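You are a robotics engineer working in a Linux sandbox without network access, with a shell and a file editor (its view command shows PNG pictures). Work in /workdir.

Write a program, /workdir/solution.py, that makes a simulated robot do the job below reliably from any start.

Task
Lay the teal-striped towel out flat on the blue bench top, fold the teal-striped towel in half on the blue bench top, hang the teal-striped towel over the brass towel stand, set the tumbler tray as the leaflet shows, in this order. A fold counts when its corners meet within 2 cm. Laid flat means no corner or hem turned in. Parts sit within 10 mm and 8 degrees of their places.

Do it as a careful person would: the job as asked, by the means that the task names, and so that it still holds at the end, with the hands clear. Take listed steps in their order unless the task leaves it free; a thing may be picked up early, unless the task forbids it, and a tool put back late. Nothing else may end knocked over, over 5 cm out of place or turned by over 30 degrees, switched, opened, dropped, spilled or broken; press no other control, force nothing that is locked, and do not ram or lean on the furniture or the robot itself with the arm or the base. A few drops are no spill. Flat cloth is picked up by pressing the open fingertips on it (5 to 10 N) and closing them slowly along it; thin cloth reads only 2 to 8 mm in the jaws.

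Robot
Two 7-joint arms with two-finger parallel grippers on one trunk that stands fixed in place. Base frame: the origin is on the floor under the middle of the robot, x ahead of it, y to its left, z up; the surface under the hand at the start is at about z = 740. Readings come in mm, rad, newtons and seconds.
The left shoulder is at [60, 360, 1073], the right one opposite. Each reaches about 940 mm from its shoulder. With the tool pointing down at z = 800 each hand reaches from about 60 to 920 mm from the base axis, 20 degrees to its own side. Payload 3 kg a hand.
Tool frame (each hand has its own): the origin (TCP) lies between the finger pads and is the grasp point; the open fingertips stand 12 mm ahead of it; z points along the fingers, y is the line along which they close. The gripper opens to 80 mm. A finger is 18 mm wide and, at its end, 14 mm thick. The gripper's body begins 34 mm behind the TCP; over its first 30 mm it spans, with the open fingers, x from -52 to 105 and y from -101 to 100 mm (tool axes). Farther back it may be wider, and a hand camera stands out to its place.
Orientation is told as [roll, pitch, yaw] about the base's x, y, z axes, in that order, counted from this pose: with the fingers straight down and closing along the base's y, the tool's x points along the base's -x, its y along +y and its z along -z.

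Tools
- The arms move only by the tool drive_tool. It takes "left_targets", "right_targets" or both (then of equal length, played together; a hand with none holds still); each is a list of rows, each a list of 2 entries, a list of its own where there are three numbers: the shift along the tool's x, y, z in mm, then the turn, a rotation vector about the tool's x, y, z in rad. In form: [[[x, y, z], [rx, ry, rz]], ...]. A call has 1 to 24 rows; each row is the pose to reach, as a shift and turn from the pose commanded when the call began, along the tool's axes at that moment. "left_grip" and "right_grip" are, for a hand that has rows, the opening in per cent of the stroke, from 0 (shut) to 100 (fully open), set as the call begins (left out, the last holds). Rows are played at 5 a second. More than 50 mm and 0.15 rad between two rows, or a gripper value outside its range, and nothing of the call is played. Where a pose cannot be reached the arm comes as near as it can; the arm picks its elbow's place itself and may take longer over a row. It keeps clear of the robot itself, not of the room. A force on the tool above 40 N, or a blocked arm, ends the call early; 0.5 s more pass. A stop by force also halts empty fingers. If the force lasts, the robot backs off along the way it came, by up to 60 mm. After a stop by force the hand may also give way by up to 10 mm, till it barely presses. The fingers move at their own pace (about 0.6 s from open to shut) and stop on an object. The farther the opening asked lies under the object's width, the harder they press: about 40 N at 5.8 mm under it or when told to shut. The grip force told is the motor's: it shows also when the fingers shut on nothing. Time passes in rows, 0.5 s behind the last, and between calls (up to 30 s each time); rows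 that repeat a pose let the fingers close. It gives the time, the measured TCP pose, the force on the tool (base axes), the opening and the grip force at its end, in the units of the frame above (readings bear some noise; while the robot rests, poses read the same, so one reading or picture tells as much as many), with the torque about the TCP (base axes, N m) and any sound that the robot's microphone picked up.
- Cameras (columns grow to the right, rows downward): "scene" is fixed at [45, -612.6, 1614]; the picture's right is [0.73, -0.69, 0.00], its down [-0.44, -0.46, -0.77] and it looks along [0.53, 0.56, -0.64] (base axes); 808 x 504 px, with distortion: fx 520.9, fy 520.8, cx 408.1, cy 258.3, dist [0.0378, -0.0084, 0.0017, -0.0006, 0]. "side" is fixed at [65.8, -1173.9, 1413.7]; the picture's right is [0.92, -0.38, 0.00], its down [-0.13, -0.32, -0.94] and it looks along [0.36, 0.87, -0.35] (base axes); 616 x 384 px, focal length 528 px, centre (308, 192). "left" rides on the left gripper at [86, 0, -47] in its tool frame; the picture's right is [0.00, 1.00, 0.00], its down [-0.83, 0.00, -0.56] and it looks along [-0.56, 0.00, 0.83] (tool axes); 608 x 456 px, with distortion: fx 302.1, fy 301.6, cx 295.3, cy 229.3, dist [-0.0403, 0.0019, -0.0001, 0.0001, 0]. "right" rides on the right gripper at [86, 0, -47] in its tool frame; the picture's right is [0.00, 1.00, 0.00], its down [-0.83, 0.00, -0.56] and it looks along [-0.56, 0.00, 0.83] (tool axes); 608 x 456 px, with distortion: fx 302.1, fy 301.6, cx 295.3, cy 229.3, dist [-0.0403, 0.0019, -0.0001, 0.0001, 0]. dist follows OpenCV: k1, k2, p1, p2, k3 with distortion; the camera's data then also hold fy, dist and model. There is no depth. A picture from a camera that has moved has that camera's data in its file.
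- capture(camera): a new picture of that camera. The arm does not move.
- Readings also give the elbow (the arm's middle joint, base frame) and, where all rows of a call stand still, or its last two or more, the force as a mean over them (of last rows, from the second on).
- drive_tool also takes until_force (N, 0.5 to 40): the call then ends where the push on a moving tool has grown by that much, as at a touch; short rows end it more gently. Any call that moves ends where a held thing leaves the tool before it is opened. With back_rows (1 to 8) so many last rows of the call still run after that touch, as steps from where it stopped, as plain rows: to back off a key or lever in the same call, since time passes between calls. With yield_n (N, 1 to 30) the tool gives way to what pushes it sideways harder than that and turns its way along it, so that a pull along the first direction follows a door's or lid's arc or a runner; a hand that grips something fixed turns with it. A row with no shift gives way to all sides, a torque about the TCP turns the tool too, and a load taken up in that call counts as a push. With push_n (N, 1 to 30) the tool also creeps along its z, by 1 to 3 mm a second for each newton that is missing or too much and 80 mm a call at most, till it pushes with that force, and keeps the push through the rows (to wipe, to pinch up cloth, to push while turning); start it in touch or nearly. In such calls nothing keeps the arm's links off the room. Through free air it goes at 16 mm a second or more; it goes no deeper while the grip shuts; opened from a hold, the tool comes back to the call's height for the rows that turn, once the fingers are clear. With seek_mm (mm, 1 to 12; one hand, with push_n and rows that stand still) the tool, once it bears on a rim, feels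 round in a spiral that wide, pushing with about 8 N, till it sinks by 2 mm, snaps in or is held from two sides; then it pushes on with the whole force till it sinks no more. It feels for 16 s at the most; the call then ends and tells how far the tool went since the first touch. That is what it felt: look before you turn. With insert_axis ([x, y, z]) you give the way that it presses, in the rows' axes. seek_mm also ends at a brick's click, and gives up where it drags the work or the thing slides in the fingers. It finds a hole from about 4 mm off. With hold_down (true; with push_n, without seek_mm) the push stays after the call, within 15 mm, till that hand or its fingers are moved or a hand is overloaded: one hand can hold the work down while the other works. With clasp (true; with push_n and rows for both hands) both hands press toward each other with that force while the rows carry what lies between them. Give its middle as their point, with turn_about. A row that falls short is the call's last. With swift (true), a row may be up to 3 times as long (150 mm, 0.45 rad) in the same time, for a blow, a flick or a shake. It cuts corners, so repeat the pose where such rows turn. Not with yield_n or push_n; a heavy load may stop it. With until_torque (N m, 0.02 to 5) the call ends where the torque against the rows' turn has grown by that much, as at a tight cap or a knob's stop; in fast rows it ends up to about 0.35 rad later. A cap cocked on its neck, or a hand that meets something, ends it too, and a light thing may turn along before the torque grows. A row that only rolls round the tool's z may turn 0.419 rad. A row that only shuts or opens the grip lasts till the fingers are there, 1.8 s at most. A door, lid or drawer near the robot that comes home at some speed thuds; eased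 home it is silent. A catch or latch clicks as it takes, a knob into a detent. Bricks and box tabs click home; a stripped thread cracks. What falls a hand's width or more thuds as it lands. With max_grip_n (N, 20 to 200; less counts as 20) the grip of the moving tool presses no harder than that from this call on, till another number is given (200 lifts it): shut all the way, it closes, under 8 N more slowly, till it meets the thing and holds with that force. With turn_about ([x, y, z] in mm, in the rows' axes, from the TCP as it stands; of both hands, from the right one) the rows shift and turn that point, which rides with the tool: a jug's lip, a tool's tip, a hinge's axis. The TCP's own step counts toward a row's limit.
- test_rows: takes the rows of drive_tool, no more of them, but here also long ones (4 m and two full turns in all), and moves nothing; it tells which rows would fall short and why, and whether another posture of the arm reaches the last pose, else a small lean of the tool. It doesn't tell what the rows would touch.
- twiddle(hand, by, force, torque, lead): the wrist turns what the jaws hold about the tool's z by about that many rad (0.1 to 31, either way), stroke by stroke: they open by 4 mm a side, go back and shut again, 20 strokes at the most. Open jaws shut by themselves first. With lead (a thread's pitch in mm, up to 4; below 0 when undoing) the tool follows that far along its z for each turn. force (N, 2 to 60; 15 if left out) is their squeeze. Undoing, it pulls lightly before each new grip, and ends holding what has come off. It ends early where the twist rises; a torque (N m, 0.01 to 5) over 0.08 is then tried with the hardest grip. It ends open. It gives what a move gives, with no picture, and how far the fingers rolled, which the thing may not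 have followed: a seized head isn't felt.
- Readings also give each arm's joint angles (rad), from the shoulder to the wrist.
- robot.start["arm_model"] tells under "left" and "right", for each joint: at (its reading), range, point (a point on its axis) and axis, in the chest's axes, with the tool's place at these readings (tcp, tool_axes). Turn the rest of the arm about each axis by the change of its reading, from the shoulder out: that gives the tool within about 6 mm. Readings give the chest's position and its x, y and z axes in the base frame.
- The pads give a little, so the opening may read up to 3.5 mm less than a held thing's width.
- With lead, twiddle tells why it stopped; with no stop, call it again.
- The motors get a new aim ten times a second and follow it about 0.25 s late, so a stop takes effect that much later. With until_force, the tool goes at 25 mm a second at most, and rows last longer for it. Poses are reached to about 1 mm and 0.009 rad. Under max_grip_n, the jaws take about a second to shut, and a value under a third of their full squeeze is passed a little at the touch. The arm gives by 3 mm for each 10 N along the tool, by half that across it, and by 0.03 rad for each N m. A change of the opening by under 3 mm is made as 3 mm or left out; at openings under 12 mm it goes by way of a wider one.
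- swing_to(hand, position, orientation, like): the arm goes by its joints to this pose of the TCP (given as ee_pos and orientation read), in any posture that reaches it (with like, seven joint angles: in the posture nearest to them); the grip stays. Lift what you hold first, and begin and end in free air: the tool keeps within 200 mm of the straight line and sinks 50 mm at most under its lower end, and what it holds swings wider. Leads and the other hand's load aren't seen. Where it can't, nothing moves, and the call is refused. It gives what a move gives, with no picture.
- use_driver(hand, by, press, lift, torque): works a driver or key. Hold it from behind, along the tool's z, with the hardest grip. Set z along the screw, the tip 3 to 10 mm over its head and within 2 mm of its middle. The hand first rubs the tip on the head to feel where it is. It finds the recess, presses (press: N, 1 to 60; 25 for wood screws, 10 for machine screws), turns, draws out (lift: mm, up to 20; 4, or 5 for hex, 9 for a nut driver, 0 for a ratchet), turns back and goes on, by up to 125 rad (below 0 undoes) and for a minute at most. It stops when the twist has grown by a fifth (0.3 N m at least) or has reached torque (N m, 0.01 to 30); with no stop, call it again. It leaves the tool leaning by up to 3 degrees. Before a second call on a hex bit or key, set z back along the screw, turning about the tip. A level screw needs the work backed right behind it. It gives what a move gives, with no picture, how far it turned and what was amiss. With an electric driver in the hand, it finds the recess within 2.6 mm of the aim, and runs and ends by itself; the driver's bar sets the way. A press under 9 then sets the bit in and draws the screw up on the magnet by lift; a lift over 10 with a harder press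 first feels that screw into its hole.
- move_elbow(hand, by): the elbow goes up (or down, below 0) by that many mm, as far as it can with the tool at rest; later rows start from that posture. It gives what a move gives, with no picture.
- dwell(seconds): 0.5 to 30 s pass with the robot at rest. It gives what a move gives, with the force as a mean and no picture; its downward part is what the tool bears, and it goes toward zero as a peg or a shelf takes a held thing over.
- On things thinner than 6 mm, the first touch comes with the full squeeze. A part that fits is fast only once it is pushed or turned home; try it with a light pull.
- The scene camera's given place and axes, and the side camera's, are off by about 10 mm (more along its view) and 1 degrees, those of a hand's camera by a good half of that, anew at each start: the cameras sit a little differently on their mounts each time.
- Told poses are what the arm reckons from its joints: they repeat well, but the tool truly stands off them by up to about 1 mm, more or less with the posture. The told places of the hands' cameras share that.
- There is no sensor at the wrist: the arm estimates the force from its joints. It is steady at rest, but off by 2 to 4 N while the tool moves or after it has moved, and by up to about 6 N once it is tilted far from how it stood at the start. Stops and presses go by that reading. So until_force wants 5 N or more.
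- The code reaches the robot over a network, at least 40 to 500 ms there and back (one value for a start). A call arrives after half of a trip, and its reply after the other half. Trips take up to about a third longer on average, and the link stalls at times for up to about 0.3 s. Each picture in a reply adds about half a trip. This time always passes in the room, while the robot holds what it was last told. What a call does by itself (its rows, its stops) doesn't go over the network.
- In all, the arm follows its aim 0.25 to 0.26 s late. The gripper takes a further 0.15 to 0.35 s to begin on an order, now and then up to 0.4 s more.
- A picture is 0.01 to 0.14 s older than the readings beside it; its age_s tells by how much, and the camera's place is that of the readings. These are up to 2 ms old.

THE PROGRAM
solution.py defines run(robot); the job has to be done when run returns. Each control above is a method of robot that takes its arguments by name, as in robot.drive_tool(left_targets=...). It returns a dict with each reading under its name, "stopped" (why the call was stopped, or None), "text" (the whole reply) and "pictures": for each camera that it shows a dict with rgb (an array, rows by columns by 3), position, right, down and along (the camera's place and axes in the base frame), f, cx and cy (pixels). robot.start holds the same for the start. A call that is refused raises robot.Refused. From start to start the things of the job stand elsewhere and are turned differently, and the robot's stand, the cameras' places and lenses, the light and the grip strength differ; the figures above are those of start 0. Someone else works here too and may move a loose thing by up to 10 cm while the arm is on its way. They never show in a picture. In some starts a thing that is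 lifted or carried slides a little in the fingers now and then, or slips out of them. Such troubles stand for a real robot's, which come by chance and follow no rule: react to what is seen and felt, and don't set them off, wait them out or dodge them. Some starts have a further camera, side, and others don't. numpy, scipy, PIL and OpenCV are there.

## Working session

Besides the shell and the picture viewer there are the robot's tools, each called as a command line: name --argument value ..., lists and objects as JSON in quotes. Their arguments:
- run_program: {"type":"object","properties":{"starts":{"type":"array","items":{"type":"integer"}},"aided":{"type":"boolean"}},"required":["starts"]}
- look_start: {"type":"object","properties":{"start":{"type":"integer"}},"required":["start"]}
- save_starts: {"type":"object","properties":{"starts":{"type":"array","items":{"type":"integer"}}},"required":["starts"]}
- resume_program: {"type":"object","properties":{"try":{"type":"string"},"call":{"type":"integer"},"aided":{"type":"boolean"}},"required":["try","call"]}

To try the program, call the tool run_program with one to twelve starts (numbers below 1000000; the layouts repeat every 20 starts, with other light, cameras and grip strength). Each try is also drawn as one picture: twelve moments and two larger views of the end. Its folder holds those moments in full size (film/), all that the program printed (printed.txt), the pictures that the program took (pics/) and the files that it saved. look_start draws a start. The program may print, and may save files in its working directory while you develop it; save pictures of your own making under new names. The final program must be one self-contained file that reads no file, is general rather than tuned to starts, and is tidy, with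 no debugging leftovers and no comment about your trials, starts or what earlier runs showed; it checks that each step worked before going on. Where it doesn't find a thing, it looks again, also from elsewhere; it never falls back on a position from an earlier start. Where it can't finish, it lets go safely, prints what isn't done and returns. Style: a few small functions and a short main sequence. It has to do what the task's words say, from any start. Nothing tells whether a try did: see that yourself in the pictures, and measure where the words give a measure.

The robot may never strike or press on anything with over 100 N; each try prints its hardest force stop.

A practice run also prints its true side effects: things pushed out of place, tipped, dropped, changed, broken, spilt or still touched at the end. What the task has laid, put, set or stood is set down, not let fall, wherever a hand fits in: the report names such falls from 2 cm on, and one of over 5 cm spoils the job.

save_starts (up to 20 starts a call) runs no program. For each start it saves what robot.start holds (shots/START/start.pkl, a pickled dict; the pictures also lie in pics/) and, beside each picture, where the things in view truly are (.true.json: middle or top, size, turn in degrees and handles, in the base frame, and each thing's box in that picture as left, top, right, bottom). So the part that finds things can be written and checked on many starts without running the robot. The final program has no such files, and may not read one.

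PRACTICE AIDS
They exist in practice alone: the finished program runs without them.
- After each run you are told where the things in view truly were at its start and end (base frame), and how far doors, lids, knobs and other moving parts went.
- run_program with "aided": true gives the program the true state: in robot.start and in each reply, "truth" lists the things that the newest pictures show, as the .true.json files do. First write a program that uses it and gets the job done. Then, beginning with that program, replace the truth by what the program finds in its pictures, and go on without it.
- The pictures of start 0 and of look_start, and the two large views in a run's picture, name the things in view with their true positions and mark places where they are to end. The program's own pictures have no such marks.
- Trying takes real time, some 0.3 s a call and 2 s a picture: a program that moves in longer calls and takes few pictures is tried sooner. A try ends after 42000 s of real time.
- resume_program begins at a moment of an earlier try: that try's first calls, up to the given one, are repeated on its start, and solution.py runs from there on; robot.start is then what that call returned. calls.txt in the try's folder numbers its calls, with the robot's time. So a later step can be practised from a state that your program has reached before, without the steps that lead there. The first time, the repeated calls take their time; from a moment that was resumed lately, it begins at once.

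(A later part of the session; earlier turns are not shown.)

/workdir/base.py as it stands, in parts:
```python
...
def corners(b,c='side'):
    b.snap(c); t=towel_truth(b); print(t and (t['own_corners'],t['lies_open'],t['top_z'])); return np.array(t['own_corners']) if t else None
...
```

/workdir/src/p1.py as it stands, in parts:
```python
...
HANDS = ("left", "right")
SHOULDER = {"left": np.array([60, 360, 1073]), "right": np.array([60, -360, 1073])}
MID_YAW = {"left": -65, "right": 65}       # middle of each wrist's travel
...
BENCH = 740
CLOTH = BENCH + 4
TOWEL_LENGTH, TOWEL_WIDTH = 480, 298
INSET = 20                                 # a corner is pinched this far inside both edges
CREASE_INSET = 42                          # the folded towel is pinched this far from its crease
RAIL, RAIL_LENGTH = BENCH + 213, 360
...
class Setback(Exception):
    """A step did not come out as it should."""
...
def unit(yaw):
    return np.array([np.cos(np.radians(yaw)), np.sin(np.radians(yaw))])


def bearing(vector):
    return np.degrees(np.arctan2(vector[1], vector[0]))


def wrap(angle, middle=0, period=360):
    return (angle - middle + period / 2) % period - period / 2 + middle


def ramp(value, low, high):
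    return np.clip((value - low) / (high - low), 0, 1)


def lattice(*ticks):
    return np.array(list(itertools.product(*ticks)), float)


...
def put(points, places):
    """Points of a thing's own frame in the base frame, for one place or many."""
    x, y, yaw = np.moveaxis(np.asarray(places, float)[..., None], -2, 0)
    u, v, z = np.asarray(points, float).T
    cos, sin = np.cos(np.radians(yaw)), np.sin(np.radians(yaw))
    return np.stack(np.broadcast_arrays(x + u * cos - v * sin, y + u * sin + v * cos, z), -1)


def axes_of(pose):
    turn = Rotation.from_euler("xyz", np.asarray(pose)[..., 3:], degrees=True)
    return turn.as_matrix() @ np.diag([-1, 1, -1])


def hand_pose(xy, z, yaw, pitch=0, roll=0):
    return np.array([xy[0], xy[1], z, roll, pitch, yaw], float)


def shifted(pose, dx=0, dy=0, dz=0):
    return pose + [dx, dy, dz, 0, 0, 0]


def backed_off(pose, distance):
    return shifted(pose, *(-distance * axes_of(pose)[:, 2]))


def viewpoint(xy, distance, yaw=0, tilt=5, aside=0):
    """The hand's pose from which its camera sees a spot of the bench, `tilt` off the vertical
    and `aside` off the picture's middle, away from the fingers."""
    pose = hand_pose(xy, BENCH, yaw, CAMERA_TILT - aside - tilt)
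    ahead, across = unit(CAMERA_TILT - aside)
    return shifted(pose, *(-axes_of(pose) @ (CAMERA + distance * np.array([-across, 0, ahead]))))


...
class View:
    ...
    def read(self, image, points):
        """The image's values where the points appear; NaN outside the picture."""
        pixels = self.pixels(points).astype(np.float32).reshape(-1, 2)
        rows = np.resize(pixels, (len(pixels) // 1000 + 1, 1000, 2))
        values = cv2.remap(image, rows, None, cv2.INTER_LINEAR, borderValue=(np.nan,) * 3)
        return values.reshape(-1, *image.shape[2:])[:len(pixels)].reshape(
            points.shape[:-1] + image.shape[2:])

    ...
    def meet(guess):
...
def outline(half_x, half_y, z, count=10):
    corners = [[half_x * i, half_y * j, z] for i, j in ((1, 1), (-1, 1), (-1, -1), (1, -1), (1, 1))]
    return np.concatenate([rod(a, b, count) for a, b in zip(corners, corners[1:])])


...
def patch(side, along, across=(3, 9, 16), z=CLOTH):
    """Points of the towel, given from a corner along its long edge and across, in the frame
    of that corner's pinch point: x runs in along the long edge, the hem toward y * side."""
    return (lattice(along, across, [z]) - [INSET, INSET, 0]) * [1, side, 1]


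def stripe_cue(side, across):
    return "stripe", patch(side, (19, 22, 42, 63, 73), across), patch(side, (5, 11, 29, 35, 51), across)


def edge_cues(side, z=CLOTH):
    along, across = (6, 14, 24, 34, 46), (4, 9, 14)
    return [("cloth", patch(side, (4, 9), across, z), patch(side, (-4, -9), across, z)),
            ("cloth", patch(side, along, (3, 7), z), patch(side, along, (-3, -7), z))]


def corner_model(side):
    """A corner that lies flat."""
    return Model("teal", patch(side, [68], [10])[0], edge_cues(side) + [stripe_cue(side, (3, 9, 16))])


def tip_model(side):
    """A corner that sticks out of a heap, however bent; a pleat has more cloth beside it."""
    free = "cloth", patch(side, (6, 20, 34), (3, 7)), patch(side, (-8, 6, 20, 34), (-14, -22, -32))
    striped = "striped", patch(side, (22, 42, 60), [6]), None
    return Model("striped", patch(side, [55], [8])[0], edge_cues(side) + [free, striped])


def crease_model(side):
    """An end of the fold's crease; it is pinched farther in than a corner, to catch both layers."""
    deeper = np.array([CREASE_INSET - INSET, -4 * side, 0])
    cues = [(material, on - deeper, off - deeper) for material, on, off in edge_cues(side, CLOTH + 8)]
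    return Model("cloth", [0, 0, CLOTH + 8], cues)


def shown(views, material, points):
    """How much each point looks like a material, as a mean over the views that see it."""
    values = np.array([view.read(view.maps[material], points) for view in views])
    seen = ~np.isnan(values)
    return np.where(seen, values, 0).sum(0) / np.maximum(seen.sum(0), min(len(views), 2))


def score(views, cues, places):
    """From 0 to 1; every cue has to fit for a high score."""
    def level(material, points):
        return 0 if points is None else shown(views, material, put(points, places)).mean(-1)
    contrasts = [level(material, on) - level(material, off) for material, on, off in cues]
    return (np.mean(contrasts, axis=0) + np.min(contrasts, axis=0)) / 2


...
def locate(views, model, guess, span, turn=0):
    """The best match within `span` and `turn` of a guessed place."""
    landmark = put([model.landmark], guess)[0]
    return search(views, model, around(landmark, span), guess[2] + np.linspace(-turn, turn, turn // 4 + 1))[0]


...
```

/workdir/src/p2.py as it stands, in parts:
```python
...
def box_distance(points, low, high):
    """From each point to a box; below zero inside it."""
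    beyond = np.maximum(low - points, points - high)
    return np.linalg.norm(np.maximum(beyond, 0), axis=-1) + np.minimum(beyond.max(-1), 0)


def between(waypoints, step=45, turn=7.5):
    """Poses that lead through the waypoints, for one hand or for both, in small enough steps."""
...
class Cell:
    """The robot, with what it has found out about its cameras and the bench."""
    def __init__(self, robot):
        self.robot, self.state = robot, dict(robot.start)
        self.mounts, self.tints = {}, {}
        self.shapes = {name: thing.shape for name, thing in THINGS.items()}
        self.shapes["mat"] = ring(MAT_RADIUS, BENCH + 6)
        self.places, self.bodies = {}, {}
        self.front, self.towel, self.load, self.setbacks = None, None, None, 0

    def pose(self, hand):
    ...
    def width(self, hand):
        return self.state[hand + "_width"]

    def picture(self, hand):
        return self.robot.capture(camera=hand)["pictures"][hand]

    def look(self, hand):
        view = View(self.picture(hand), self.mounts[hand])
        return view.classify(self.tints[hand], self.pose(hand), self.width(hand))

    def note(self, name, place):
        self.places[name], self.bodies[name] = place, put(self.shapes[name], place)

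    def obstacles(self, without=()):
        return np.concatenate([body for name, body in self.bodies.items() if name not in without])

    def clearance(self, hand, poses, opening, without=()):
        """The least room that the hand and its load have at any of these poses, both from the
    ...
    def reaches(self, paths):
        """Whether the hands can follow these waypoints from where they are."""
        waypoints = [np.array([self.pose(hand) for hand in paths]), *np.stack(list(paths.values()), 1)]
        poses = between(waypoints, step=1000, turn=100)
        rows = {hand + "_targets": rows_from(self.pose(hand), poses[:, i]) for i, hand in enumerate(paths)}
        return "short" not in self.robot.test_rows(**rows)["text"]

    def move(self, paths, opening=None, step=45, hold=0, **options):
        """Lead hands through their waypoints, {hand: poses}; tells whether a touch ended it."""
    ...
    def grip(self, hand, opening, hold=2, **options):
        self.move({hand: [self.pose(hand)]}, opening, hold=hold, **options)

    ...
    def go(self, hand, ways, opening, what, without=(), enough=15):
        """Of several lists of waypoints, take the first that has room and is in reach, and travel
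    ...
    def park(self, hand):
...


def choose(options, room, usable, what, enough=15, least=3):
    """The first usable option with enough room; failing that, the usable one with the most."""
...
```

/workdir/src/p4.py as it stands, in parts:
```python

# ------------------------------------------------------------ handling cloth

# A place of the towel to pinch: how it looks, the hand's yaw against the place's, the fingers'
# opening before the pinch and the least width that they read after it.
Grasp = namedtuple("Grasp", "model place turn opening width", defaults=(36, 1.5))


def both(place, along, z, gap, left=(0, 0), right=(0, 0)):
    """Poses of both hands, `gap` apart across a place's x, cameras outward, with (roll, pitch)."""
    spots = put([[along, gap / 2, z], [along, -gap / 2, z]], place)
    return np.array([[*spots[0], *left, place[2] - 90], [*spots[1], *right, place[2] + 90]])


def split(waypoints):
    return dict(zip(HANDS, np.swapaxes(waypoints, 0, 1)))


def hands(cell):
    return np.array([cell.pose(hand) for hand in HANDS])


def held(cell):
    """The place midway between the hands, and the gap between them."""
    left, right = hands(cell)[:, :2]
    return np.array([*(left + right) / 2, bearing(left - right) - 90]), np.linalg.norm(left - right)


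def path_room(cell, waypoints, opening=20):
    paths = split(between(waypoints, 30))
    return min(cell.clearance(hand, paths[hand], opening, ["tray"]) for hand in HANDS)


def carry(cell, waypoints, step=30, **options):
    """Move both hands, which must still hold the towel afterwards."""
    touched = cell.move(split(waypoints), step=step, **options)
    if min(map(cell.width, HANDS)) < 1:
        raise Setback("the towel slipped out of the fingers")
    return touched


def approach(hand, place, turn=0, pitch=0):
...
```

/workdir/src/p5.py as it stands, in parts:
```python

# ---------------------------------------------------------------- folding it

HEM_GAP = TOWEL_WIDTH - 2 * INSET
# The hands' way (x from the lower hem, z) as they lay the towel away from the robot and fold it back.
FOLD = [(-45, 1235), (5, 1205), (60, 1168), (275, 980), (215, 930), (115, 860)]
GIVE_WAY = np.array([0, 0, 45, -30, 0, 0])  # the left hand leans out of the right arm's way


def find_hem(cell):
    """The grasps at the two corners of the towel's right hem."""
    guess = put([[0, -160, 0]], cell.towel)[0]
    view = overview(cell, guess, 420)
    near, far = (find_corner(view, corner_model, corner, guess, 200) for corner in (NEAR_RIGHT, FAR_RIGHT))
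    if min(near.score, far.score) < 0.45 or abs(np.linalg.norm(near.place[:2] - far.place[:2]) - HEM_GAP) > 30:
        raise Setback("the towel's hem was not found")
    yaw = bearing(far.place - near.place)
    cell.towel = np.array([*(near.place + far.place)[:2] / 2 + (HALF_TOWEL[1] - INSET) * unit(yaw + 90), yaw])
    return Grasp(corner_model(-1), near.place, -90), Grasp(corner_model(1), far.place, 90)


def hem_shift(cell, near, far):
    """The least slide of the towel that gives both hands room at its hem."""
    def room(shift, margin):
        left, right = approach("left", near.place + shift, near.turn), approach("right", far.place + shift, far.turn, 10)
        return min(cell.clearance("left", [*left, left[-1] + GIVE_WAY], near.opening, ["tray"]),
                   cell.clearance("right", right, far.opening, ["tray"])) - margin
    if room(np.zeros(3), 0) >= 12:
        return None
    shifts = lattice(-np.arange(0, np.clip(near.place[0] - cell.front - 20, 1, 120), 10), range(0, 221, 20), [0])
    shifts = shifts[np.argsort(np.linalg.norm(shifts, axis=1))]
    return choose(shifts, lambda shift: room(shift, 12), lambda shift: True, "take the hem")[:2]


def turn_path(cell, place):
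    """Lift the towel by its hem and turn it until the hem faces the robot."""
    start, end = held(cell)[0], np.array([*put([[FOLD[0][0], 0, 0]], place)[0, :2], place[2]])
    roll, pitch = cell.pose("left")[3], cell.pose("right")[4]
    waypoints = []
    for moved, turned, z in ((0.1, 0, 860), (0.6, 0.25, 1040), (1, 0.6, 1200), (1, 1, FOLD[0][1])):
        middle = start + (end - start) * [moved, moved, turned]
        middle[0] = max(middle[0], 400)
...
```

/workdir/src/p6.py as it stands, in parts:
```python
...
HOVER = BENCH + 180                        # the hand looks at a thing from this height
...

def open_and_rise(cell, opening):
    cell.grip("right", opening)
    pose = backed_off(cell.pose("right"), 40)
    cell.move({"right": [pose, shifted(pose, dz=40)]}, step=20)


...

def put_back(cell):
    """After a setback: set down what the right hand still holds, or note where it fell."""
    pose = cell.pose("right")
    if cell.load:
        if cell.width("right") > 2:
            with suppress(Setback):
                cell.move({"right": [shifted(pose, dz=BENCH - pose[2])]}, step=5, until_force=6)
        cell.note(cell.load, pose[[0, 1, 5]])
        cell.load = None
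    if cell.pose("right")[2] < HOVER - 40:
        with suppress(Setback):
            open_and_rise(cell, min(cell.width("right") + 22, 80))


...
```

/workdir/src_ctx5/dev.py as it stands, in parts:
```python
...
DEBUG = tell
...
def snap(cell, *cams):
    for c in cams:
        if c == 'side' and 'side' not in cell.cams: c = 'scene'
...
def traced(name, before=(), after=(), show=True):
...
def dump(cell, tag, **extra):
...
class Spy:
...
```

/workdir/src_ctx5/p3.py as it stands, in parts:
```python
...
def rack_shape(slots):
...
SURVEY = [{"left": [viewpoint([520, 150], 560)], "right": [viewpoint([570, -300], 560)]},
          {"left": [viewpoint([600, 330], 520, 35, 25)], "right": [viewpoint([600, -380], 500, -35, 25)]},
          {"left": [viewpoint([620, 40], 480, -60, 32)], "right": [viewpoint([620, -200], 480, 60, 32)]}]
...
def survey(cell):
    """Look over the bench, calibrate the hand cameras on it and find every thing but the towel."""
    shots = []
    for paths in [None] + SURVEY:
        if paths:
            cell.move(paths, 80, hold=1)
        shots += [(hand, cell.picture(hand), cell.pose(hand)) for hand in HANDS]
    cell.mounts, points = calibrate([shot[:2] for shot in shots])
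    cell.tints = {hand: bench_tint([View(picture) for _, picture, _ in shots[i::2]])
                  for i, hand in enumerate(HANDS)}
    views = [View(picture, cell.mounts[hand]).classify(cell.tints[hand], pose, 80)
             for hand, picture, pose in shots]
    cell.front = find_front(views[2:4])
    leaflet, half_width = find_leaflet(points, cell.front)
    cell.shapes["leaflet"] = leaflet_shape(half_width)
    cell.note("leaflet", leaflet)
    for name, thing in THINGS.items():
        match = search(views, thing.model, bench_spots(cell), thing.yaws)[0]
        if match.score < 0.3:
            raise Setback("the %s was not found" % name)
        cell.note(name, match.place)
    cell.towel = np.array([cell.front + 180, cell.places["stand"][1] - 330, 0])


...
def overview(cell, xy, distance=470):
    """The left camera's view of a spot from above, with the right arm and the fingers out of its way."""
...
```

View /workdir/tmp/s.png

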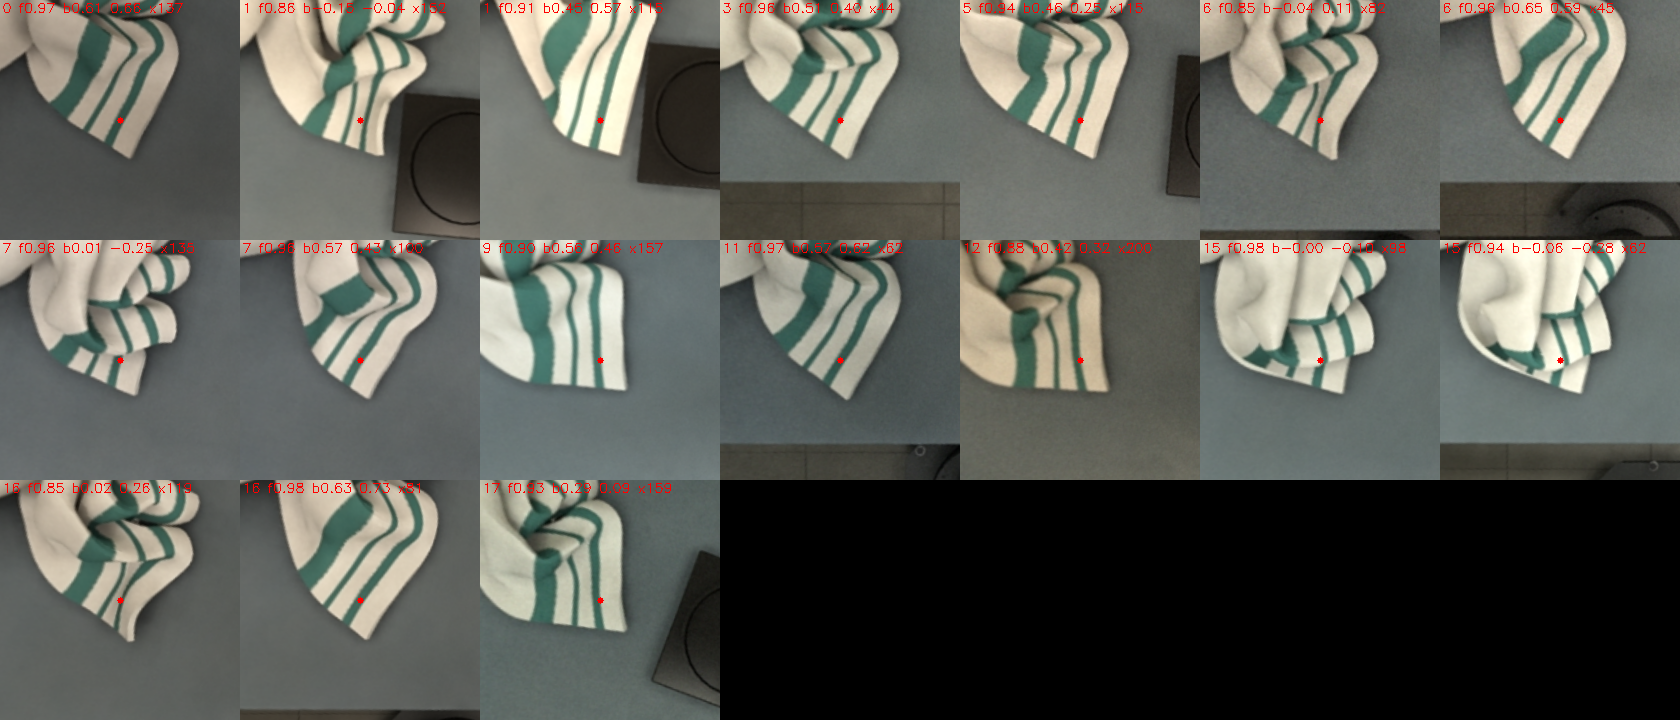

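```bash
cd /workdir && python3 - <<'E'
p=open('src/p1.py').read()
a=p.index('def edge_cues'); b=p.index('def corner_model')
p=p[:a]+'''def edge_cues(side, size=1, z=CLOTH):
    along, across = size * np.array([6, 14, 24, 34, 46]), size * np.array([4, 9, 14])
    return [("cloth", patch(side, (4, 9), across, z), patch(side, (-4, -9), across, z)),
            ("cloth", patch(side, along, (3, 7), z), patch(side, along, (-3, -7), z))]


'''+p[b:]
p=p.replace('edge_cues(side, CLOTH + 8)]','edge_cues(side, 2.2, CLOTH + 6)]')
open('src/p1.py','w').write(p)

p=open('src/p2.py').read()
p=p.replace('''        self.front, self.towel, self.load, self.setbacks = None, None, None, 0
''','''        self.front, self.towel = None, None
        self.load, self.pinching, self.setbacks = None, set(), 0
''')
open('src/p2.py','w').write(p)

p=open('src/p3.py').read()
p=p.replace('''    for paths in [None] + SURVEY:
        if paths:
            cell.move(paths, 80, hold=1)
''','''    aside = 40 * min(cell.setbacks, 1) * unit(100 * cell.setbacks)
    for paths in [None] + SURVEY:
        if paths:
            cell.move({hand: shifted(paths[hand], *aside) for hand in HANDS}, 80, hold=1)
''')
p=p.replace('''    cell.towel = np.array([cell.front + 180, cell.places["stand"][1] - 330, 0])
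''','''    cell.towel = free_middle(cell)
    return True


def free_middle(cell):
    """The middle of the free part of the bench, beside the stand."""
    return np.array([cell.front + 180, cell.places["stand"][1] - 310, 0])
''')
open('src/p3.py','w').write(p)

open('src/p4.py','w').write('''

# ------------------------------------------------------------ handling cloth

# A place of the towel to pinch: how it looks, the hand's yaw against the place's, the fingers'
# opening before the pinch and how far the hand moves along the place's x while they shut.
Grasp = namedtuple("Grasp", "model place turn opening drag", defaults=(36, 0))


def both(place, along, z, gap, left=(0, 0), right=(0, 0)):
    """Poses of both hands, `gap` apart across a place's x, cameras outward, with (roll, pitch)."""
    spots = put([[along, gap / 2, z], [along, -gap / 2, z]], place)
    return np.array([[*spots[0], *left, place[2] - 90], [*spots[1], *right, place[2] + 90]])


def split(waypoints, names=HANDS):
    return dict(zip(names, np.swapaxes(waypoints, 0, 1)))


def hands(cell, names=HANDS):
    return np.array([cell.pose(hand) for hand in names])


def held(cell):
    """The place midway between the hands, and the gap between them."""
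    left, right = hands(cell)[:, :2]
    return np.array([*(left + right) / 2, wrap(bearing(left - right) - 90)]), np.linalg.norm(left - right)


def path_room(cell, waypoints, opening=20):
    paths = split(between(waypoints, 30))
    return min(cell.clearance(hand, paths[hand], opening, ["tray"]) for hand in HANDS)


def carry(cell, waypoints, step=30, **options):
    """Move both hands, which must still hold the towel afterwards."""
    touched = cell.move(split(waypoints), step=step, **options)
    if min(map(cell.width, HANDS)) < 1:
        raise Setback("the towel slipped out of the fingers")
    return touched


def approach(hand, place, turn=0, pitch=0):
    """The hand's way down to cloth that lies at a place, ending just over it."""
    height = CLOTH + 9 * abs(np.sin(np.radians(pitch)))
    tips = hand_pose(place, height, wrap(place[2] + turn, MID_YAW[hand]), pitch)
    return np.array([backed_off(tips, distance) for distance in (112, 62, 17)])


def press(cell, hand, shifts, opening, **options):
    """Keep the fingertips pressed straight down while they move by these shifts."""
    pose = cell.pose(hand)
    cell.move({hand: [shifted(pose, *shift) for shift in shifts]}, opening,
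              push_n=7, insert_axis=(-axes_of(pose)[2]).tolist(), **options)


def relocate(view, grasp, span):
    place, fit = locate([view], grasp.model, grasp.place, span, 24)
    if fit < 0.5:
        raise Setback("the towel is not where it was seen")
    return grasp._replace(place=place)


def pinch(cell, hand, grasp, pitches=(0, 10, 20, 30)):
    """Pinch the cloth, after a close look at it."""
    for _ in range(4):
        ways = [approach(hand, grasp.place, grasp.turn + twist, pitch) for twist in (0, 20, -20) for pitch in pitches]
        way = cell.go(hand, ways, grasp.opening, "pinch the towel", ["tray"], 12)
        expected, grasp = grasp.place, relocate(cell.look(hand), grasp, 30)
        dx, dy, turn = grasp.place - expected
        if np.hypot(dx, dy) < 12 and abs(turn) < 15:
            cell.move({hand: way[1:] + [dx, dy, 0, 0, 0, turn]})
            press(cell, hand, [(0, 0)], grasp.opening, hold=2)
            press(cell, hand, [grasp.drag * unit(grasp.place[2])], 0, step=6, hold=3, max_grip_n=200)
            if cell.width(hand) > 1.5:
                return cell.pinching.add(hand)
            cell.move({hand: [backed_off(cell.pose(hand), 40)]})
    raise Setback("the fingers did not catch the towel")


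def slide(cell, hand, strokes, opening, z=CLOTH, turns=(0, -25, 25, -65, 65, -105, 105)):
    """Press the fingertips on something flat and draw them along the first stroke that has room."""
    def way(stroke, turn, pitch):
        downs = [shifted(approach(hand, [*spot, MID_YAW[hand]], turn, pitch), dz=z - CLOTH) for spot in stroke]
        return np.array([*downs[0], *(down[-1] for down in downs[1:]), downs[-1][0]])

    ways = [way(stroke, turn, pitch) for stroke in strokes for turn in turns for pitch in (0, 15, 30)]
    way = cell.go(hand, ways, opening, "slide it", ["tray", "mat"], 10)
    cell.move({hand: way[1:3]})
    press(cell, hand, [(0, 0)], opening, hold=4)
    press(cell, hand, (way[3:-1] - way[2])[:, :2], opening, step=12)
    cell.move({hand: way[-1:]})


def release_path(poses, outward):
    """The hands' way as they let go of corners so that these fall outward, and rise."""
    away = shifted(poses, *(22 * outward))
    return [away, away + backed_off(away[0], 60) - away[0]]


def release(cell, poses, outward, names=HANDS):
    away, up = release_path(poses, outward)
    cell.move(split([away], names), 44, step=5)
    cell.pinching.clear()
    cell.move(split([up], names))


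def lay_down(cell):
    """After a setback: lay what the hands still hold of the towel on the free part of the bench."""
    names = [hand for hand in HANDS if hand in cell.pinching and cell.width(hand) > 1]
    if not names:
        return
    poses = hands(cell, names)
    if poses[:, 2].max() > BENCH + 120:
        if len(names) == 1:
            cell.park(HANDS[names == ["left"]])
        cell.towel, side = free_middle(cell), ("left" in names) - ("right" in names)
        lifted = shifted(poses, dz=max(BENCH + 430 - poses[:, 2].min(), 0))
        poses = poses * [1, 1, 0, 0, 0, 1]
        poses = shifted(poses, *(cell.towel - poses[:, :3].mean(0))[:2])
        cell.move(split([lifted, shifted(poses, 90, -100 * side, BENCH + 430)], names), step=30)
        poses = shifted(poses, -50, 130 * side)
    poses[:, 2] = CLOTH + 28
    cell.move(split([poses], names), step=20)
    release(cell, poses, -unit(0), names)


# ------------------------------------------------------------ laying it flat

# The towel's own frame has x across it and y along it. Its corners by their signs:
CORNERS = NEAR_LEFT, NEAR_RIGHT, FAR_LEFT, FAR_RIGHT = (-1, 1), (-1, -1), (1, 1), (1, -1)
HALF_TOWEL = np.array([TOWEL_WIDTH, TOWEL_LENGTH]) / 2
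BLUNT = 12                                 # a corner that lacks more of its tip is turned in
# The hands' way as they lay the towel down toward the robot: x in its frame, z and their lean back.
LAY = [(185, 1030, 20), (145, 1002, 20), (20, 885, 10), (-75, 800, 0), (-103, 772, 0)]


def side_of(corner):
    return -corner[0] * corner[1]


def find_corner(view, make_model, corner, middle, span=240):
    """The best match for one corner of a towel that lies round a spot, if possible with its hem aside."""
    guess = np.array([*(middle[:2] + [0, 100 * corner[1]]), -90 * corner[1] - 12])
    for turn in (32, 80):
        match = locate([view], make_model(side_of(corner)), guess, span, turn)
        if match.score > 0.6:
            break
    return match


def slack(spots):
    """For each corner, by how much and which way it lies too near the others for a flat towel."""
    flat = np.array(CORNERS) * (HALF_TOWEL - INSET)
    spans = spots[:, None] - spots
    lengths = np.linalg.norm(spans, axis=2)
    short = np.maximum(np.linalg.norm(flat[:, None] - flat, axis=2) - lengths, 0)
    pulls = spans * (short / np.maximum(lengths, 1))[..., None]
    return pulls[range(4), short.argmax(1)]


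def bluntness(view, place, side):
    """How much is missing from the tip of a corner that ought to be square."""
    ticks = np.arange(-18, 60, 1.5)
    points = put(patch(side, ticks, ticks), place)
    mask = (shown([view], "cloth", points) > 0.5).reshape(len(ticks), -1)
    parts = cv2.connectedComponents(cv2.morphologyEx(mask.astype(np.uint8), cv2.MORPH_CLOSE, None))[1].ravel()
    cloth = points[parts == np.bincount(parts, mask.ravel()).argmax(), :2]
    u, v = (cloth @ -unit(place[2] + turn + np.arange(-20, 21, 4)) for turn in (0, 90 * side))
    return (u.max(0) + v.max(0) - (u + v).max(0)).min()


def bench_room(cell, places, without=()):
    """How far the flat towel, at each place, keeps from the things on the bench and from its edge."""
    points = cell.obstacles(without)
    offsets = points[None, points[:, 2] < BENCH + 45, :2] - places[:, None, :2]
    local = np.stack([(offsets * unit(places[:, 2] + turn).T[:, None]).sum(-1) for turn in (0, 90)], -1)
    to_edge = put(outline(*HALF_TOWEL, 0, 2), places)[..., 0].min(1) - cell.front
    return np.minimum(box_distance(local, -HALF_TOWEL, HALF_TOWEL).min(1), to_edge)


def lay_path(cell, place, gap=434):
    """The left hand leans away from the rail, the right one from its own shoulder, as far as needed."""
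    left, right = both(place, LAY[-1][0], 0, gap)[:, :2]
    left_pitch = np.interp(cell.places["stand"][1] - left[1], [75, 92, 112, 132], [45, 35, 20, 0])
    right_pitch = np.interp(np.linalg.norm(right - SHOULDER["right"][:2]), [250, 320], [30, 0])
    return [both(place, along, z, gap, (lean, left_pitch), (-lean, right_pitch)) for along, z, lean in LAY]


def plan_flat(cell):
    """The place for the flat towel, between the stand and the other things."""
    def path(place):
        poses = lay_path(cell, place)
        return poses + release_path(poses[-1], -unit(0))
    beside = cell.places["stand"][1] - TOWEL_LENGTH / 2
    places = lattice(cell.front + np.arange(170, 275, 10), beside - np.arange(50, 150, 5), [0])
    cramp = np.linalg.norm(places[:, :2] - [130, 220] - SHOULDER["right"][:2], axis=1)
    merit = (0.5 * np.minimum(bench_room(cell, places), 25) + np.minimum(bench_room(cell, places, ["tray"]), 15)
             + 0.2 * np.minimum(cramp, 290) - 0.05 * places[:, 0] - 0.05 * abs(places[:, 1] - beside + 90))
    return choose(places[np.argsort(-merit)], lambda place: path_room(cell, path(place)),
                  lambda place: cell.reaches(split(path(place))), "lay the towel out", enough=8)


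def bare_right_corner(cell, spot):
    """The grasp at the towel's right corner, which is drawn out if pleats lie on it."""
    for tries_left in (2, 1, 0):
        ways = [[viewpoint(spot, distance, yaw, 24)] for distance in (300, 380) for yaw in (75, 45, 105, 15)]
        cell.go("right", ways, 0, "look at the towel")
        view = cell.look("right")
        place, fit = find_corner(view, tip_model, NEAR_RIGHT, spot[:2] + [0, 140], 160)
        if fit < 0.5:
            raise Setback("the towel's second corner does not show")
        tip = put(patch(-1, [18], [1]), place)[0, :2]
        spot = np.maximum(tip + 45 * unit(place[2] + 90), [cell.front + 12, -np.inf])
        if not tries_left or score([view], [stripe_cue(-1, (20, 28, 36, 44))], place) > 0.25:
            return Grasp(tip_model(-1), place, 0)
        slide(cell, "right", [(tip, spot)], 0, turns=place[2] - MID_YAW["right"] + np.array([-90, -65, 90, 0]))


def take_near_edge(cell, view, middle):
    """Pinch the left corner and draw it aside, out of the right hand's way; pinch the right corner."""
    left, right = (find_corner(view, tip_model, corner, middle) for corner in (NEAR_LEFT, NEAR_RIGHT))
    if left.score < 0.5:
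        raise Setback("no corner of the towel shows")
    pinch(cell, "left", Grasp(tip_model(1), left.place, 0))
    y = cell.places["stand"][1] - 145
    apart = right.score > 0.6 and np.linalg.norm((right.place - left.place)[:2]) > 60
    other = right.place if apart else np.array([cell.front + 100, y - 300])
    x = max(left.place[0], 340, other[0] + np.sqrt(max(250 ** 2 - (y - other[1]) ** 2, 0)))
    cell.move({"left": [backed_off(cell.pose("left"), 40), hand_pose([x, y], BENCH + 90, -90)]}, step=25)
    pinch(cell, "right", bare_right_corner(cell, other))


def spread(cell, place):
    """Lift the towel by the two corners in the hands, stretch it and lay it down at a place."""
    start = hands(cell)
    start[:, 2] = BENCH + 280
    start[:, 0] = np.maximum(start[:, 0], 380)
    carry(cell, [start, both(place, 100, BENCH + 380, 390)])
    taut = carry(cell, [both(place, 100, BENCH + 380, 442)], step=5, until_force=10)
    path = lay_path(cell, place, held(cell)[1] - 10 * taut - 4)
    carry(cell, path[:1], hold=2)
    carry(cell, path[1:], step=20)
    release(cell, path[-1], -unit(0))


def untuck(cell, spots, index, size):
    """Stroke the towel inward beside a corner that is turned under, so that it rolls out, and back."""
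    inward = unit(cell.towel[2] + bearing(-np.array(CORNERS[index])))
    tip = spots[index ^ 1] + spots[index ^ 2] - spots[index ^ 3] - INSET * np.sqrt(2) * inward
    starts = [tip + (1.5 * size + extra) * inward for extra in (38, 60, 90)]
    slide(cell, HANDS[index % 2], [(start, start + (1.5 * size + 15) * inward, start) for start in starts], 0)


def smooth(cell, hand, spot, pull):
    """Draw a corner outward until the ridge behind it is gone."""
    shift = pull * (1 + 6 / np.linalg.norm(pull))
    shift[0] = max(shift[0], cell.front + 15 - spot[0])
    slide(cell, hand, [(spot - inside * unit(bearing(pull)), spot - inside * unit(bearing(pull)) + shift)
                       for inside in (0, 15, 30)], 0)


def slide_clear(cell, place):
    """Draw the flat towel off what it lies on, as far as the stand allows; tells whether it did."""
    shifts = lattice(range(-20, 21, 5), range(0, 81, 5), [0])
    room = bench_room(cell, place + shifts)
    free = bench_room(cell, place + shifts, set(cell.bodies) - {"stand"}) > 6
    best = np.argmax(np.minimum(room, 6) - 0.05 * np.linalg.norm(shifts, axis=1) + 100 * free)
    needed = bench_room(cell, place[None])[0] < min(-4, room[best] - 12)
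    if needed:
        spots = put([[0, along, 0] for along in (215, 190, 160)], place)[:, :2]
        slide(cell, "left", [(spot, spot + shifts[best, :2]) for spot in spots], 70)
    return needed


def flat_step(cell):
    """Tells whether the towel lies flat; if not, does the next thing toward that."""
    view = overview(cell, cell.towel)
    places, fits = map(np.array, zip(*(find_corner(view, corner_model, corner, cell.towel) for corner in CORNERS)))
    spots = places[:, :2]
    pulls = slack(spots)
    short = np.linalg.norm(pulls, axis=1)
    DEBUG(cell, 'flat', np.round(fits, 2).tolist(), short, spots.ravel())
    if fits.min() > 0.45 and short.max() < 90:
        cell.towel = np.array([*spots.mean(0), bearing(np.array(CORNERS)[:, 1] @ spots) - 90])
        blunt = np.array([bluntness(view, place, side_of(corner)) for place, corner in zip(places, CORNERS)])
        DEBUG(cell, 'blunt', blunt)
        worst = blunt.argmax()
        if blunt[worst] > BLUNT:
            return untuck(cell, spots, worst, max(blunt[worst], short[worst]))
        if short.max() < 10:
            return not slide_clear(cell, cell.towel)
        worst = np.argmax(short - 10 * fits - [0, 0, 5, 5])
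        return smooth(cell, HANDS[worst % 2], spots[worst], pulls[worst])
    place = plan_flat(cell)
    take_near_edge(cell, view, cell.towel)
    cell.towel = place
    return spread(cell, place)
''')

open('src/p5.py','w').write('''

# ---------------------------------------------------------------- folding it

HEM_GAP = TOWEL_WIDTH - 2 * INSET
# The hands' way (x from the lower hem, z) as they lay the towel away from the robot and fold it back.
FOLD = [(-45, 1235), (5, 1205), (60, 1168), (275, 980), (215, 930), (115, 860)]
FOLD_END = [(56, 800), (32, 774)]
GIVE_WAY = np.array([0, 0, 45, -30, 0, 0])  # the left hand leans out of the right arm's way


def find_hem(cell):
    """The grasps at the two corners of the flat towel's right hem."""
    guess = put([[0, -160, 0]], cell.towel)[0]
    view = overview(cell, guess, 420)
    near, far = (find_corner(view, corner_model, corner, guess, 200) for corner in (NEAR_RIGHT, FAR_RIGHT))
    if min(near.score, far.score) < 0.45 or abs(np.linalg.norm(near.place[:2] - far.place[:2]) - HEM_GAP) > 30:
        raise Setback("the towel's hem was not found")
    yaw = bearing(far.place - near.place)
    cell.towel = np.array([*(near.place + far.place)[:2] / 2 + (HALF_TOWEL[1] - INSET) * unit(yaw + 90), yaw])
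    return Grasp(corner_model(-1), near.place, -90), Grasp(corner_model(1), far.place, 90)


def hem_shift(cell, near, far):
    """The least slide of the towel that gives both hands room at its hem; None if it needs none."""
    def room(shift):
        left, right = approach("left", near.place + shift, near.turn), approach("right", far.place + shift, far.turn, 10)
        return min(cell.clearance("left", [*left, left[-1] + GIVE_WAY], near.opening, ["tray"]),
                   cell.clearance("right", right, far.opening, ["tray"]))
    back = np.linspace(0, np.clip(near.place[0] - cell.front - 15, 0, 120), 9)
    shifts = lattice(-back, range(0, 221, 20), [0])
    rooms = np.array([room(shift) for shift in shifts])
    best = np.argmax(np.minimum(rooms, 25) - 0.02 * np.linalg.norm(shifts, axis=1))
    return shifts[best, :2] if rooms[0] < min(12, rooms[best] - 5) else None


def turn_path(cell, place):
    """Lift the towel by its hem and turn it until the hem faces the robot."""
    start, end = held(cell)[0], np.array([*put([[FOLD[0][0], 0, 0]], place)[0, :2], place[2]])
    leans = hands(cell)[:, 3:5]
    waypoints = []
    for moved, turned, z in ((0.1, 0, 860), (0.6, 0.25, 1040), (1, 0.6, 1200), (1, 1, FOLD[0][1])):
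        middle = start + (end - start) * [moved, moved, turned]
        middle[0] = max(middle[0], 400)
        waypoints.append(both(middle, 0, z, HEM_GAP - 12, *leans * (1 - turned)))
    return waypoints + fold_path(place)[:1]


def fold_path(place, steps=FOLD):
    return [both(place, along, z, HEM_GAP - 5) for along, z in steps]


def plan_fold(cell):
    """The place for the middle of the lower hem, with room to pinch the crease later."""
    def path(place):
        return fold_path(place, FOLD + [(10, BENCH + 30), (220, BENCH + 20)])
    places = lattice(max(cell.front + 30, 280) + np.arange(0, 81, 20),
                     cell.places["stand"][1] - np.array([295, 275, 315, 335]), [0])
    return choose(places, lambda place: path_room(cell, path(place), 66),
                  lambda place: cell.reaches(split(turn_path(cell, place) + path(place))), "fold the towel")


def hem_corners(views, hem, span):
    """The grasps at the left and right corner of a hem that faces the robot, each from its own view."""
    guesses = put([[INSET, HEM_GAP / 2, hem[2]], [INSET, -HEM_GAP / 2, hem[2]]], hem)
    return [relocate(view, Grasp(corner_model(side), guess, 90 * side), span)
            for view, side, guess in zip(views, (-1, 1), guesses)]


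def spots_of(grasps):
    return np.array([grasp.place[:2] for grasp in grasps])


def hem_place(grasps):
    left, right = spots_of(grasps)
    yaw = bearing(left - right) - 90
    return np.array([*((left + right) / 2 - INSET * unit(yaw)), yaw])


def lay_lower_half(cell):
    """Lay the lower half of the held towel down, anew if its hem is not straight; gives its corners."""
    for _ in range(3):
        hem = plan_fold(cell)
        carry(cell, turn_path(cell, hem), hold=4)
        carry(cell, fold_path(hem), step=20)
        views = [cell.look(hand) for hand in HANDS]
        with suppress(Setback):
            lower = hem_corners(views, hem, 60)
            blunt = [bluntness(view, grasp.place, side) for view, grasp, side in zip(views, lower, (-1, 1))]
            gap = np.linalg.norm(np.subtract(*spots_of(lower)))
            DEBUG(cell, "lower", hem, hem_place(lower), np.array(blunt), gap.round())
            if max(blunt) < BLUNT and abs(gap - HEM_GAP) < 15:
                return lower
    raise Setback("a corner of the hem stays turned in")


def fold_over(cell):
    """Fold the held hem onto the other; take it up again as long as the corners do not meet."""
    for _ in range(3):
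        lower = lay_lower_half(cell)
        cell.towel = hem = hem_place(lower)
        path = fold_path(hem, FOLD_END)
        carry(cell, path, step=15)
        release(cell, path[-1], -unit(hem[2]))
        DEBUG(cell, "released", cell.picture("left") is None, cell.picture("right") is None)
        view = overview(cell, put([[100, 0, 0]], hem)[0], 380)
        upper = hem_corners([view, view], hem, 40)
        DEBUG(cell, "fold error", (spots_of(upper) - spots_of(lower)).ravel(), hem)
        if np.linalg.norm(spots_of(upper) - spots_of(lower), axis=1).max() < 16:
            return True
        for hand, grasp in zip(HANDS, upper):
            pinch(cell, hand, grasp)
    raise Setback("the corners of the fold do not meet")


def fold_step(cell):
    """Tells whether the flat towel has been folded hem to hem; does the next thing toward that."""
    near, far = find_hem(cell)
    shift = hem_shift(cell, near, far)
    if shift is not None:
        spot = put([[0, -110, 0]], cell.towel)[0, :2]
        slide(cell, "left", [(spot, spot + shift)], 70)
        cell.towel = cell.towel + [*shift, 0]
        return False
    pinch(cell, "left", near, (0, 10))
    cell.move({"left": [cell.pose("left") + GIVE_WAY]})
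    pinch(cell, "right", far, (10, 0, 20))
    return fold_over(cell)


# ---------------------------------------------------------------- hanging it

# The cloth's way over the rail: how far on its near side (-y), z, and the share of the left hand's lean.
DRAPE = [(140, 1180, 0), (-25, 1180, 0), (-16, 1018, 0.15), (20, 1006, 0.4), (48, 976, 0.75), (54, 938, 1)]
RIGHT_ROLL = 75


def drape_path(cell, gap, lean):
    """Poses in which the cloth leaves both hands' fingertips along one line. At a far stand
    the hands lean away from the robot, for reach."""
    stand = cell.places["stand"]
    far = ramp(stand[0], 560, 710)
    place = stand - [*(15 * far * unit(stand[2])), 90]
    waypoints = []
    for along, z, share in DRAPE:
        poses = both(place, along, z, gap, (-lean * share, far * (20 - 10 * share)), (RIGHT_ROLL, 0))
        poses[1, 5] -= 20 * far
        waypoints.append(np.array([backed_off(pose, 20) for pose in poses]))
    return waypoints


def hang_path(cell, lean):
    """Lift the towel by its crease, turn it along the rail, drape it and draw back."""
    start, gap = held(cell)
    drape = drape_path(cell, gap - 4, lean)
    lift = both(start, -30, 950, gap - 2)
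    end = np.array([*drape[0][:, :2].mean(0), -90])
    turn = [both(start + (end - start) * [1, moved, turned], -20, z, gap - 4, *drape[0][:, 3:5] * turned)
            for moved, turned, z in ((0.2, 0.3, 1100), (0.5, 0.65, 1170))]
    return [lift] + turn + drape + [np.array([backed_off(pose, 70) for pose in drape[-1]])]


def hangs(cell):
    """Whether the towel covers the rail and none of it lies on the bench beside the stand."""
    stand = cell.places["stand"]
    view = overview(cell, stand, 560)
    on, off = lattice(range(-100, 101, 20), [0], [RAIL + 10]), lattice(range(-120, 121, 20), (-130, -90, 90), [CLOTH])
    DEBUG(cell, "hangs %.2f" % score([view], [("cloth", on, off)], stand))
    return score([view], [("cloth", on, off)], stand) > 0.7


def hang_step(cell):
    """Take the folded towel by its crease, drape it over the rail and tell whether it hangs there."""
    view = overview(cell, put([[100, 0, 0]], cell.towel)[0], 380 + 40 * min(cell.setbacks, 2))
    cell.towel = hem = hem_place(hem_corners([view, view], cell.towel, 120))
    for hand, side in zip(HANDS, (1, -1)):
        place = put([[TOWEL_LENGTH / 2 - CREASE_INSET, side * HEM_GAP / 2, hem[2] + 180]], hem)[0]
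        pinch(cell, hand, relocate(view, Grasp(crease_model(side), place, 90 * side, 66, 26), 40))
    paths = [hang_path(cell, lean) for lean in (32, 42, 24)]
    path = choose(paths, lambda path: np.inf, lambda path: cell.reaches(split(path)), "hang the towel")
    carry(cell, path[:4], hold=3)
    carry(cell, path[4:5], step=20, hold=4)
    carry(cell, path[5:-1], step=20)
    cell.move(split(path[-2:-1]), 40, hold=4)
    cell.pinching.clear()
    cell.move(split(path[-1:]), step=15)
    return hangs(cell)
''')

p=open('src/p6.py').read()
a=p.index('def put_back'); 
p=p[:a].rstrip()+'\n'
p=p.replace('''def open_and_rise(cell, opening):
    cell.grip("right", opening)
    pose = backed_off(cell.pose("right"), 40)
    cell.move({"right": [pose, shifted(pose, dz=40)]}, step=20)''','''def open_and_rise(cell, opening, hand="right"):
    cell.grip(hand, opening)
    pose = backed_off(cell.pose(hand), 40)
    cell.move({hand: [pose, shifted(pose, dz=40)]}, step=20)''')
open('src/p6.py','w').write(p)
open('src/p7.py','w').write('''

# -------------------------------------------------------------------- the job

def put_back(cell):
    """After a setback: set down what the right hand still holds, or note where it fell."""
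    pose = cell.pose("right")
    cell.note(cell.load, pose[[0, 1, 5]])
    cell.load = None
    if cell.width("right") > 2:
        cell.move({"right": [shifted(pose, dz=BENCH - pose[2])]}, step=5, until_force=6)


def let_go(cell):
    with suppress(Setback):
        put_back(cell) if cell.load else lay_down(cell)
    for hand in HANDS:
        if cell.pose(hand)[2] < HOVER - 40 or hand in cell.pinching:
            with suppress(Setback):
                open_and_rise(cell, min(cell.width(hand) + 22, 80), hand)
    cell.pinching.clear()


def persist(cell, step, *args, tries=10, setbacks=5):
    """Repeat a step until it tells that its work is done."""
    reason, most = "it kept coming out wrong", cell.setbacks + setbacks
    for _ in range(tries):
        try:
            if step(cell, *args):
                return
        except Setback as setback:
            FAILED(cell, setback)
            reason, cell.setbacks = setback, cell.setbacks + 1
            let_go(cell)
            if cell.setbacks >= most:
                break
    raise Setback(reason)


def towel_steps(cell):
    """If a later step spoils the towel's shape, all three begin anew."""
    persist(cell, flat_step)
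    CHECKPOINT(cell, "flat")
    persist(cell, fold_step, setbacks=3)
    CHECKPOINT(cell, "fold")
    persist(cell, hang_step, tries=3)
    CHECKPOINT(cell, "hang")
    return True


def set_tray(cell):
    """A mat in each ring, the green glass on the left one and the brown glass on the right."""
    persist(cell, mat_step, -1, [])
    persist(cell, mat_step, 1, [-1])
    cell.bodies["rack"] = put(rack_shape(()), cell.places["rack"])
    for colour, side in (("green", 1), ("brown", -1), ("green", 1)):
        persist(cell, glass_step, colour, side)


def run(robot):
    cell = Cell(robot)
    to_do = ["lay the towel flat, fold it and hang it", "set the tumbler tray"]
    try:
        persist(cell, survey)
        CHECKPOINT(cell, "survey")
        persist(cell, towel_steps, tries=3, setbacks=30)
        to_do.pop(0)
        cell.park("left")
        set_tray(cell)
        to_do.pop(0)
        if not hangs(cell):
            to_do.append("hang the towel")
            raise Setback("it has slid off the rail")
        print("The job is done.")
    except Setback as reason:
        let_go(cell)
        print("Not done: %s (%s)." % ("; ".join(to_do), reason))
''')
E
cat >> src/dev.py <<'E'
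FAILED = failed
def CHECKPOINT(cell, tag):
    dump(cell, tag); snap(cell, 'side')
_init = Cell.__init__
def _spy_init(self, robot):
    _init(self, robot if isinstance(robot, Spy) else Spy(robot)); self.cams = list(robot.start.get('pictures', {}))
Cell.__init__ = _spy_init
E
cat > src/t.py <<'E'
for n in 'plan_flat pinch slide release hem_shift plan_fold lay_down carry untuck smooth'.split(): traced(n)
def set_tray(cell): pass
E
./make.sh src/dev.py src/t.py
```

```text
1487 solution.py
```

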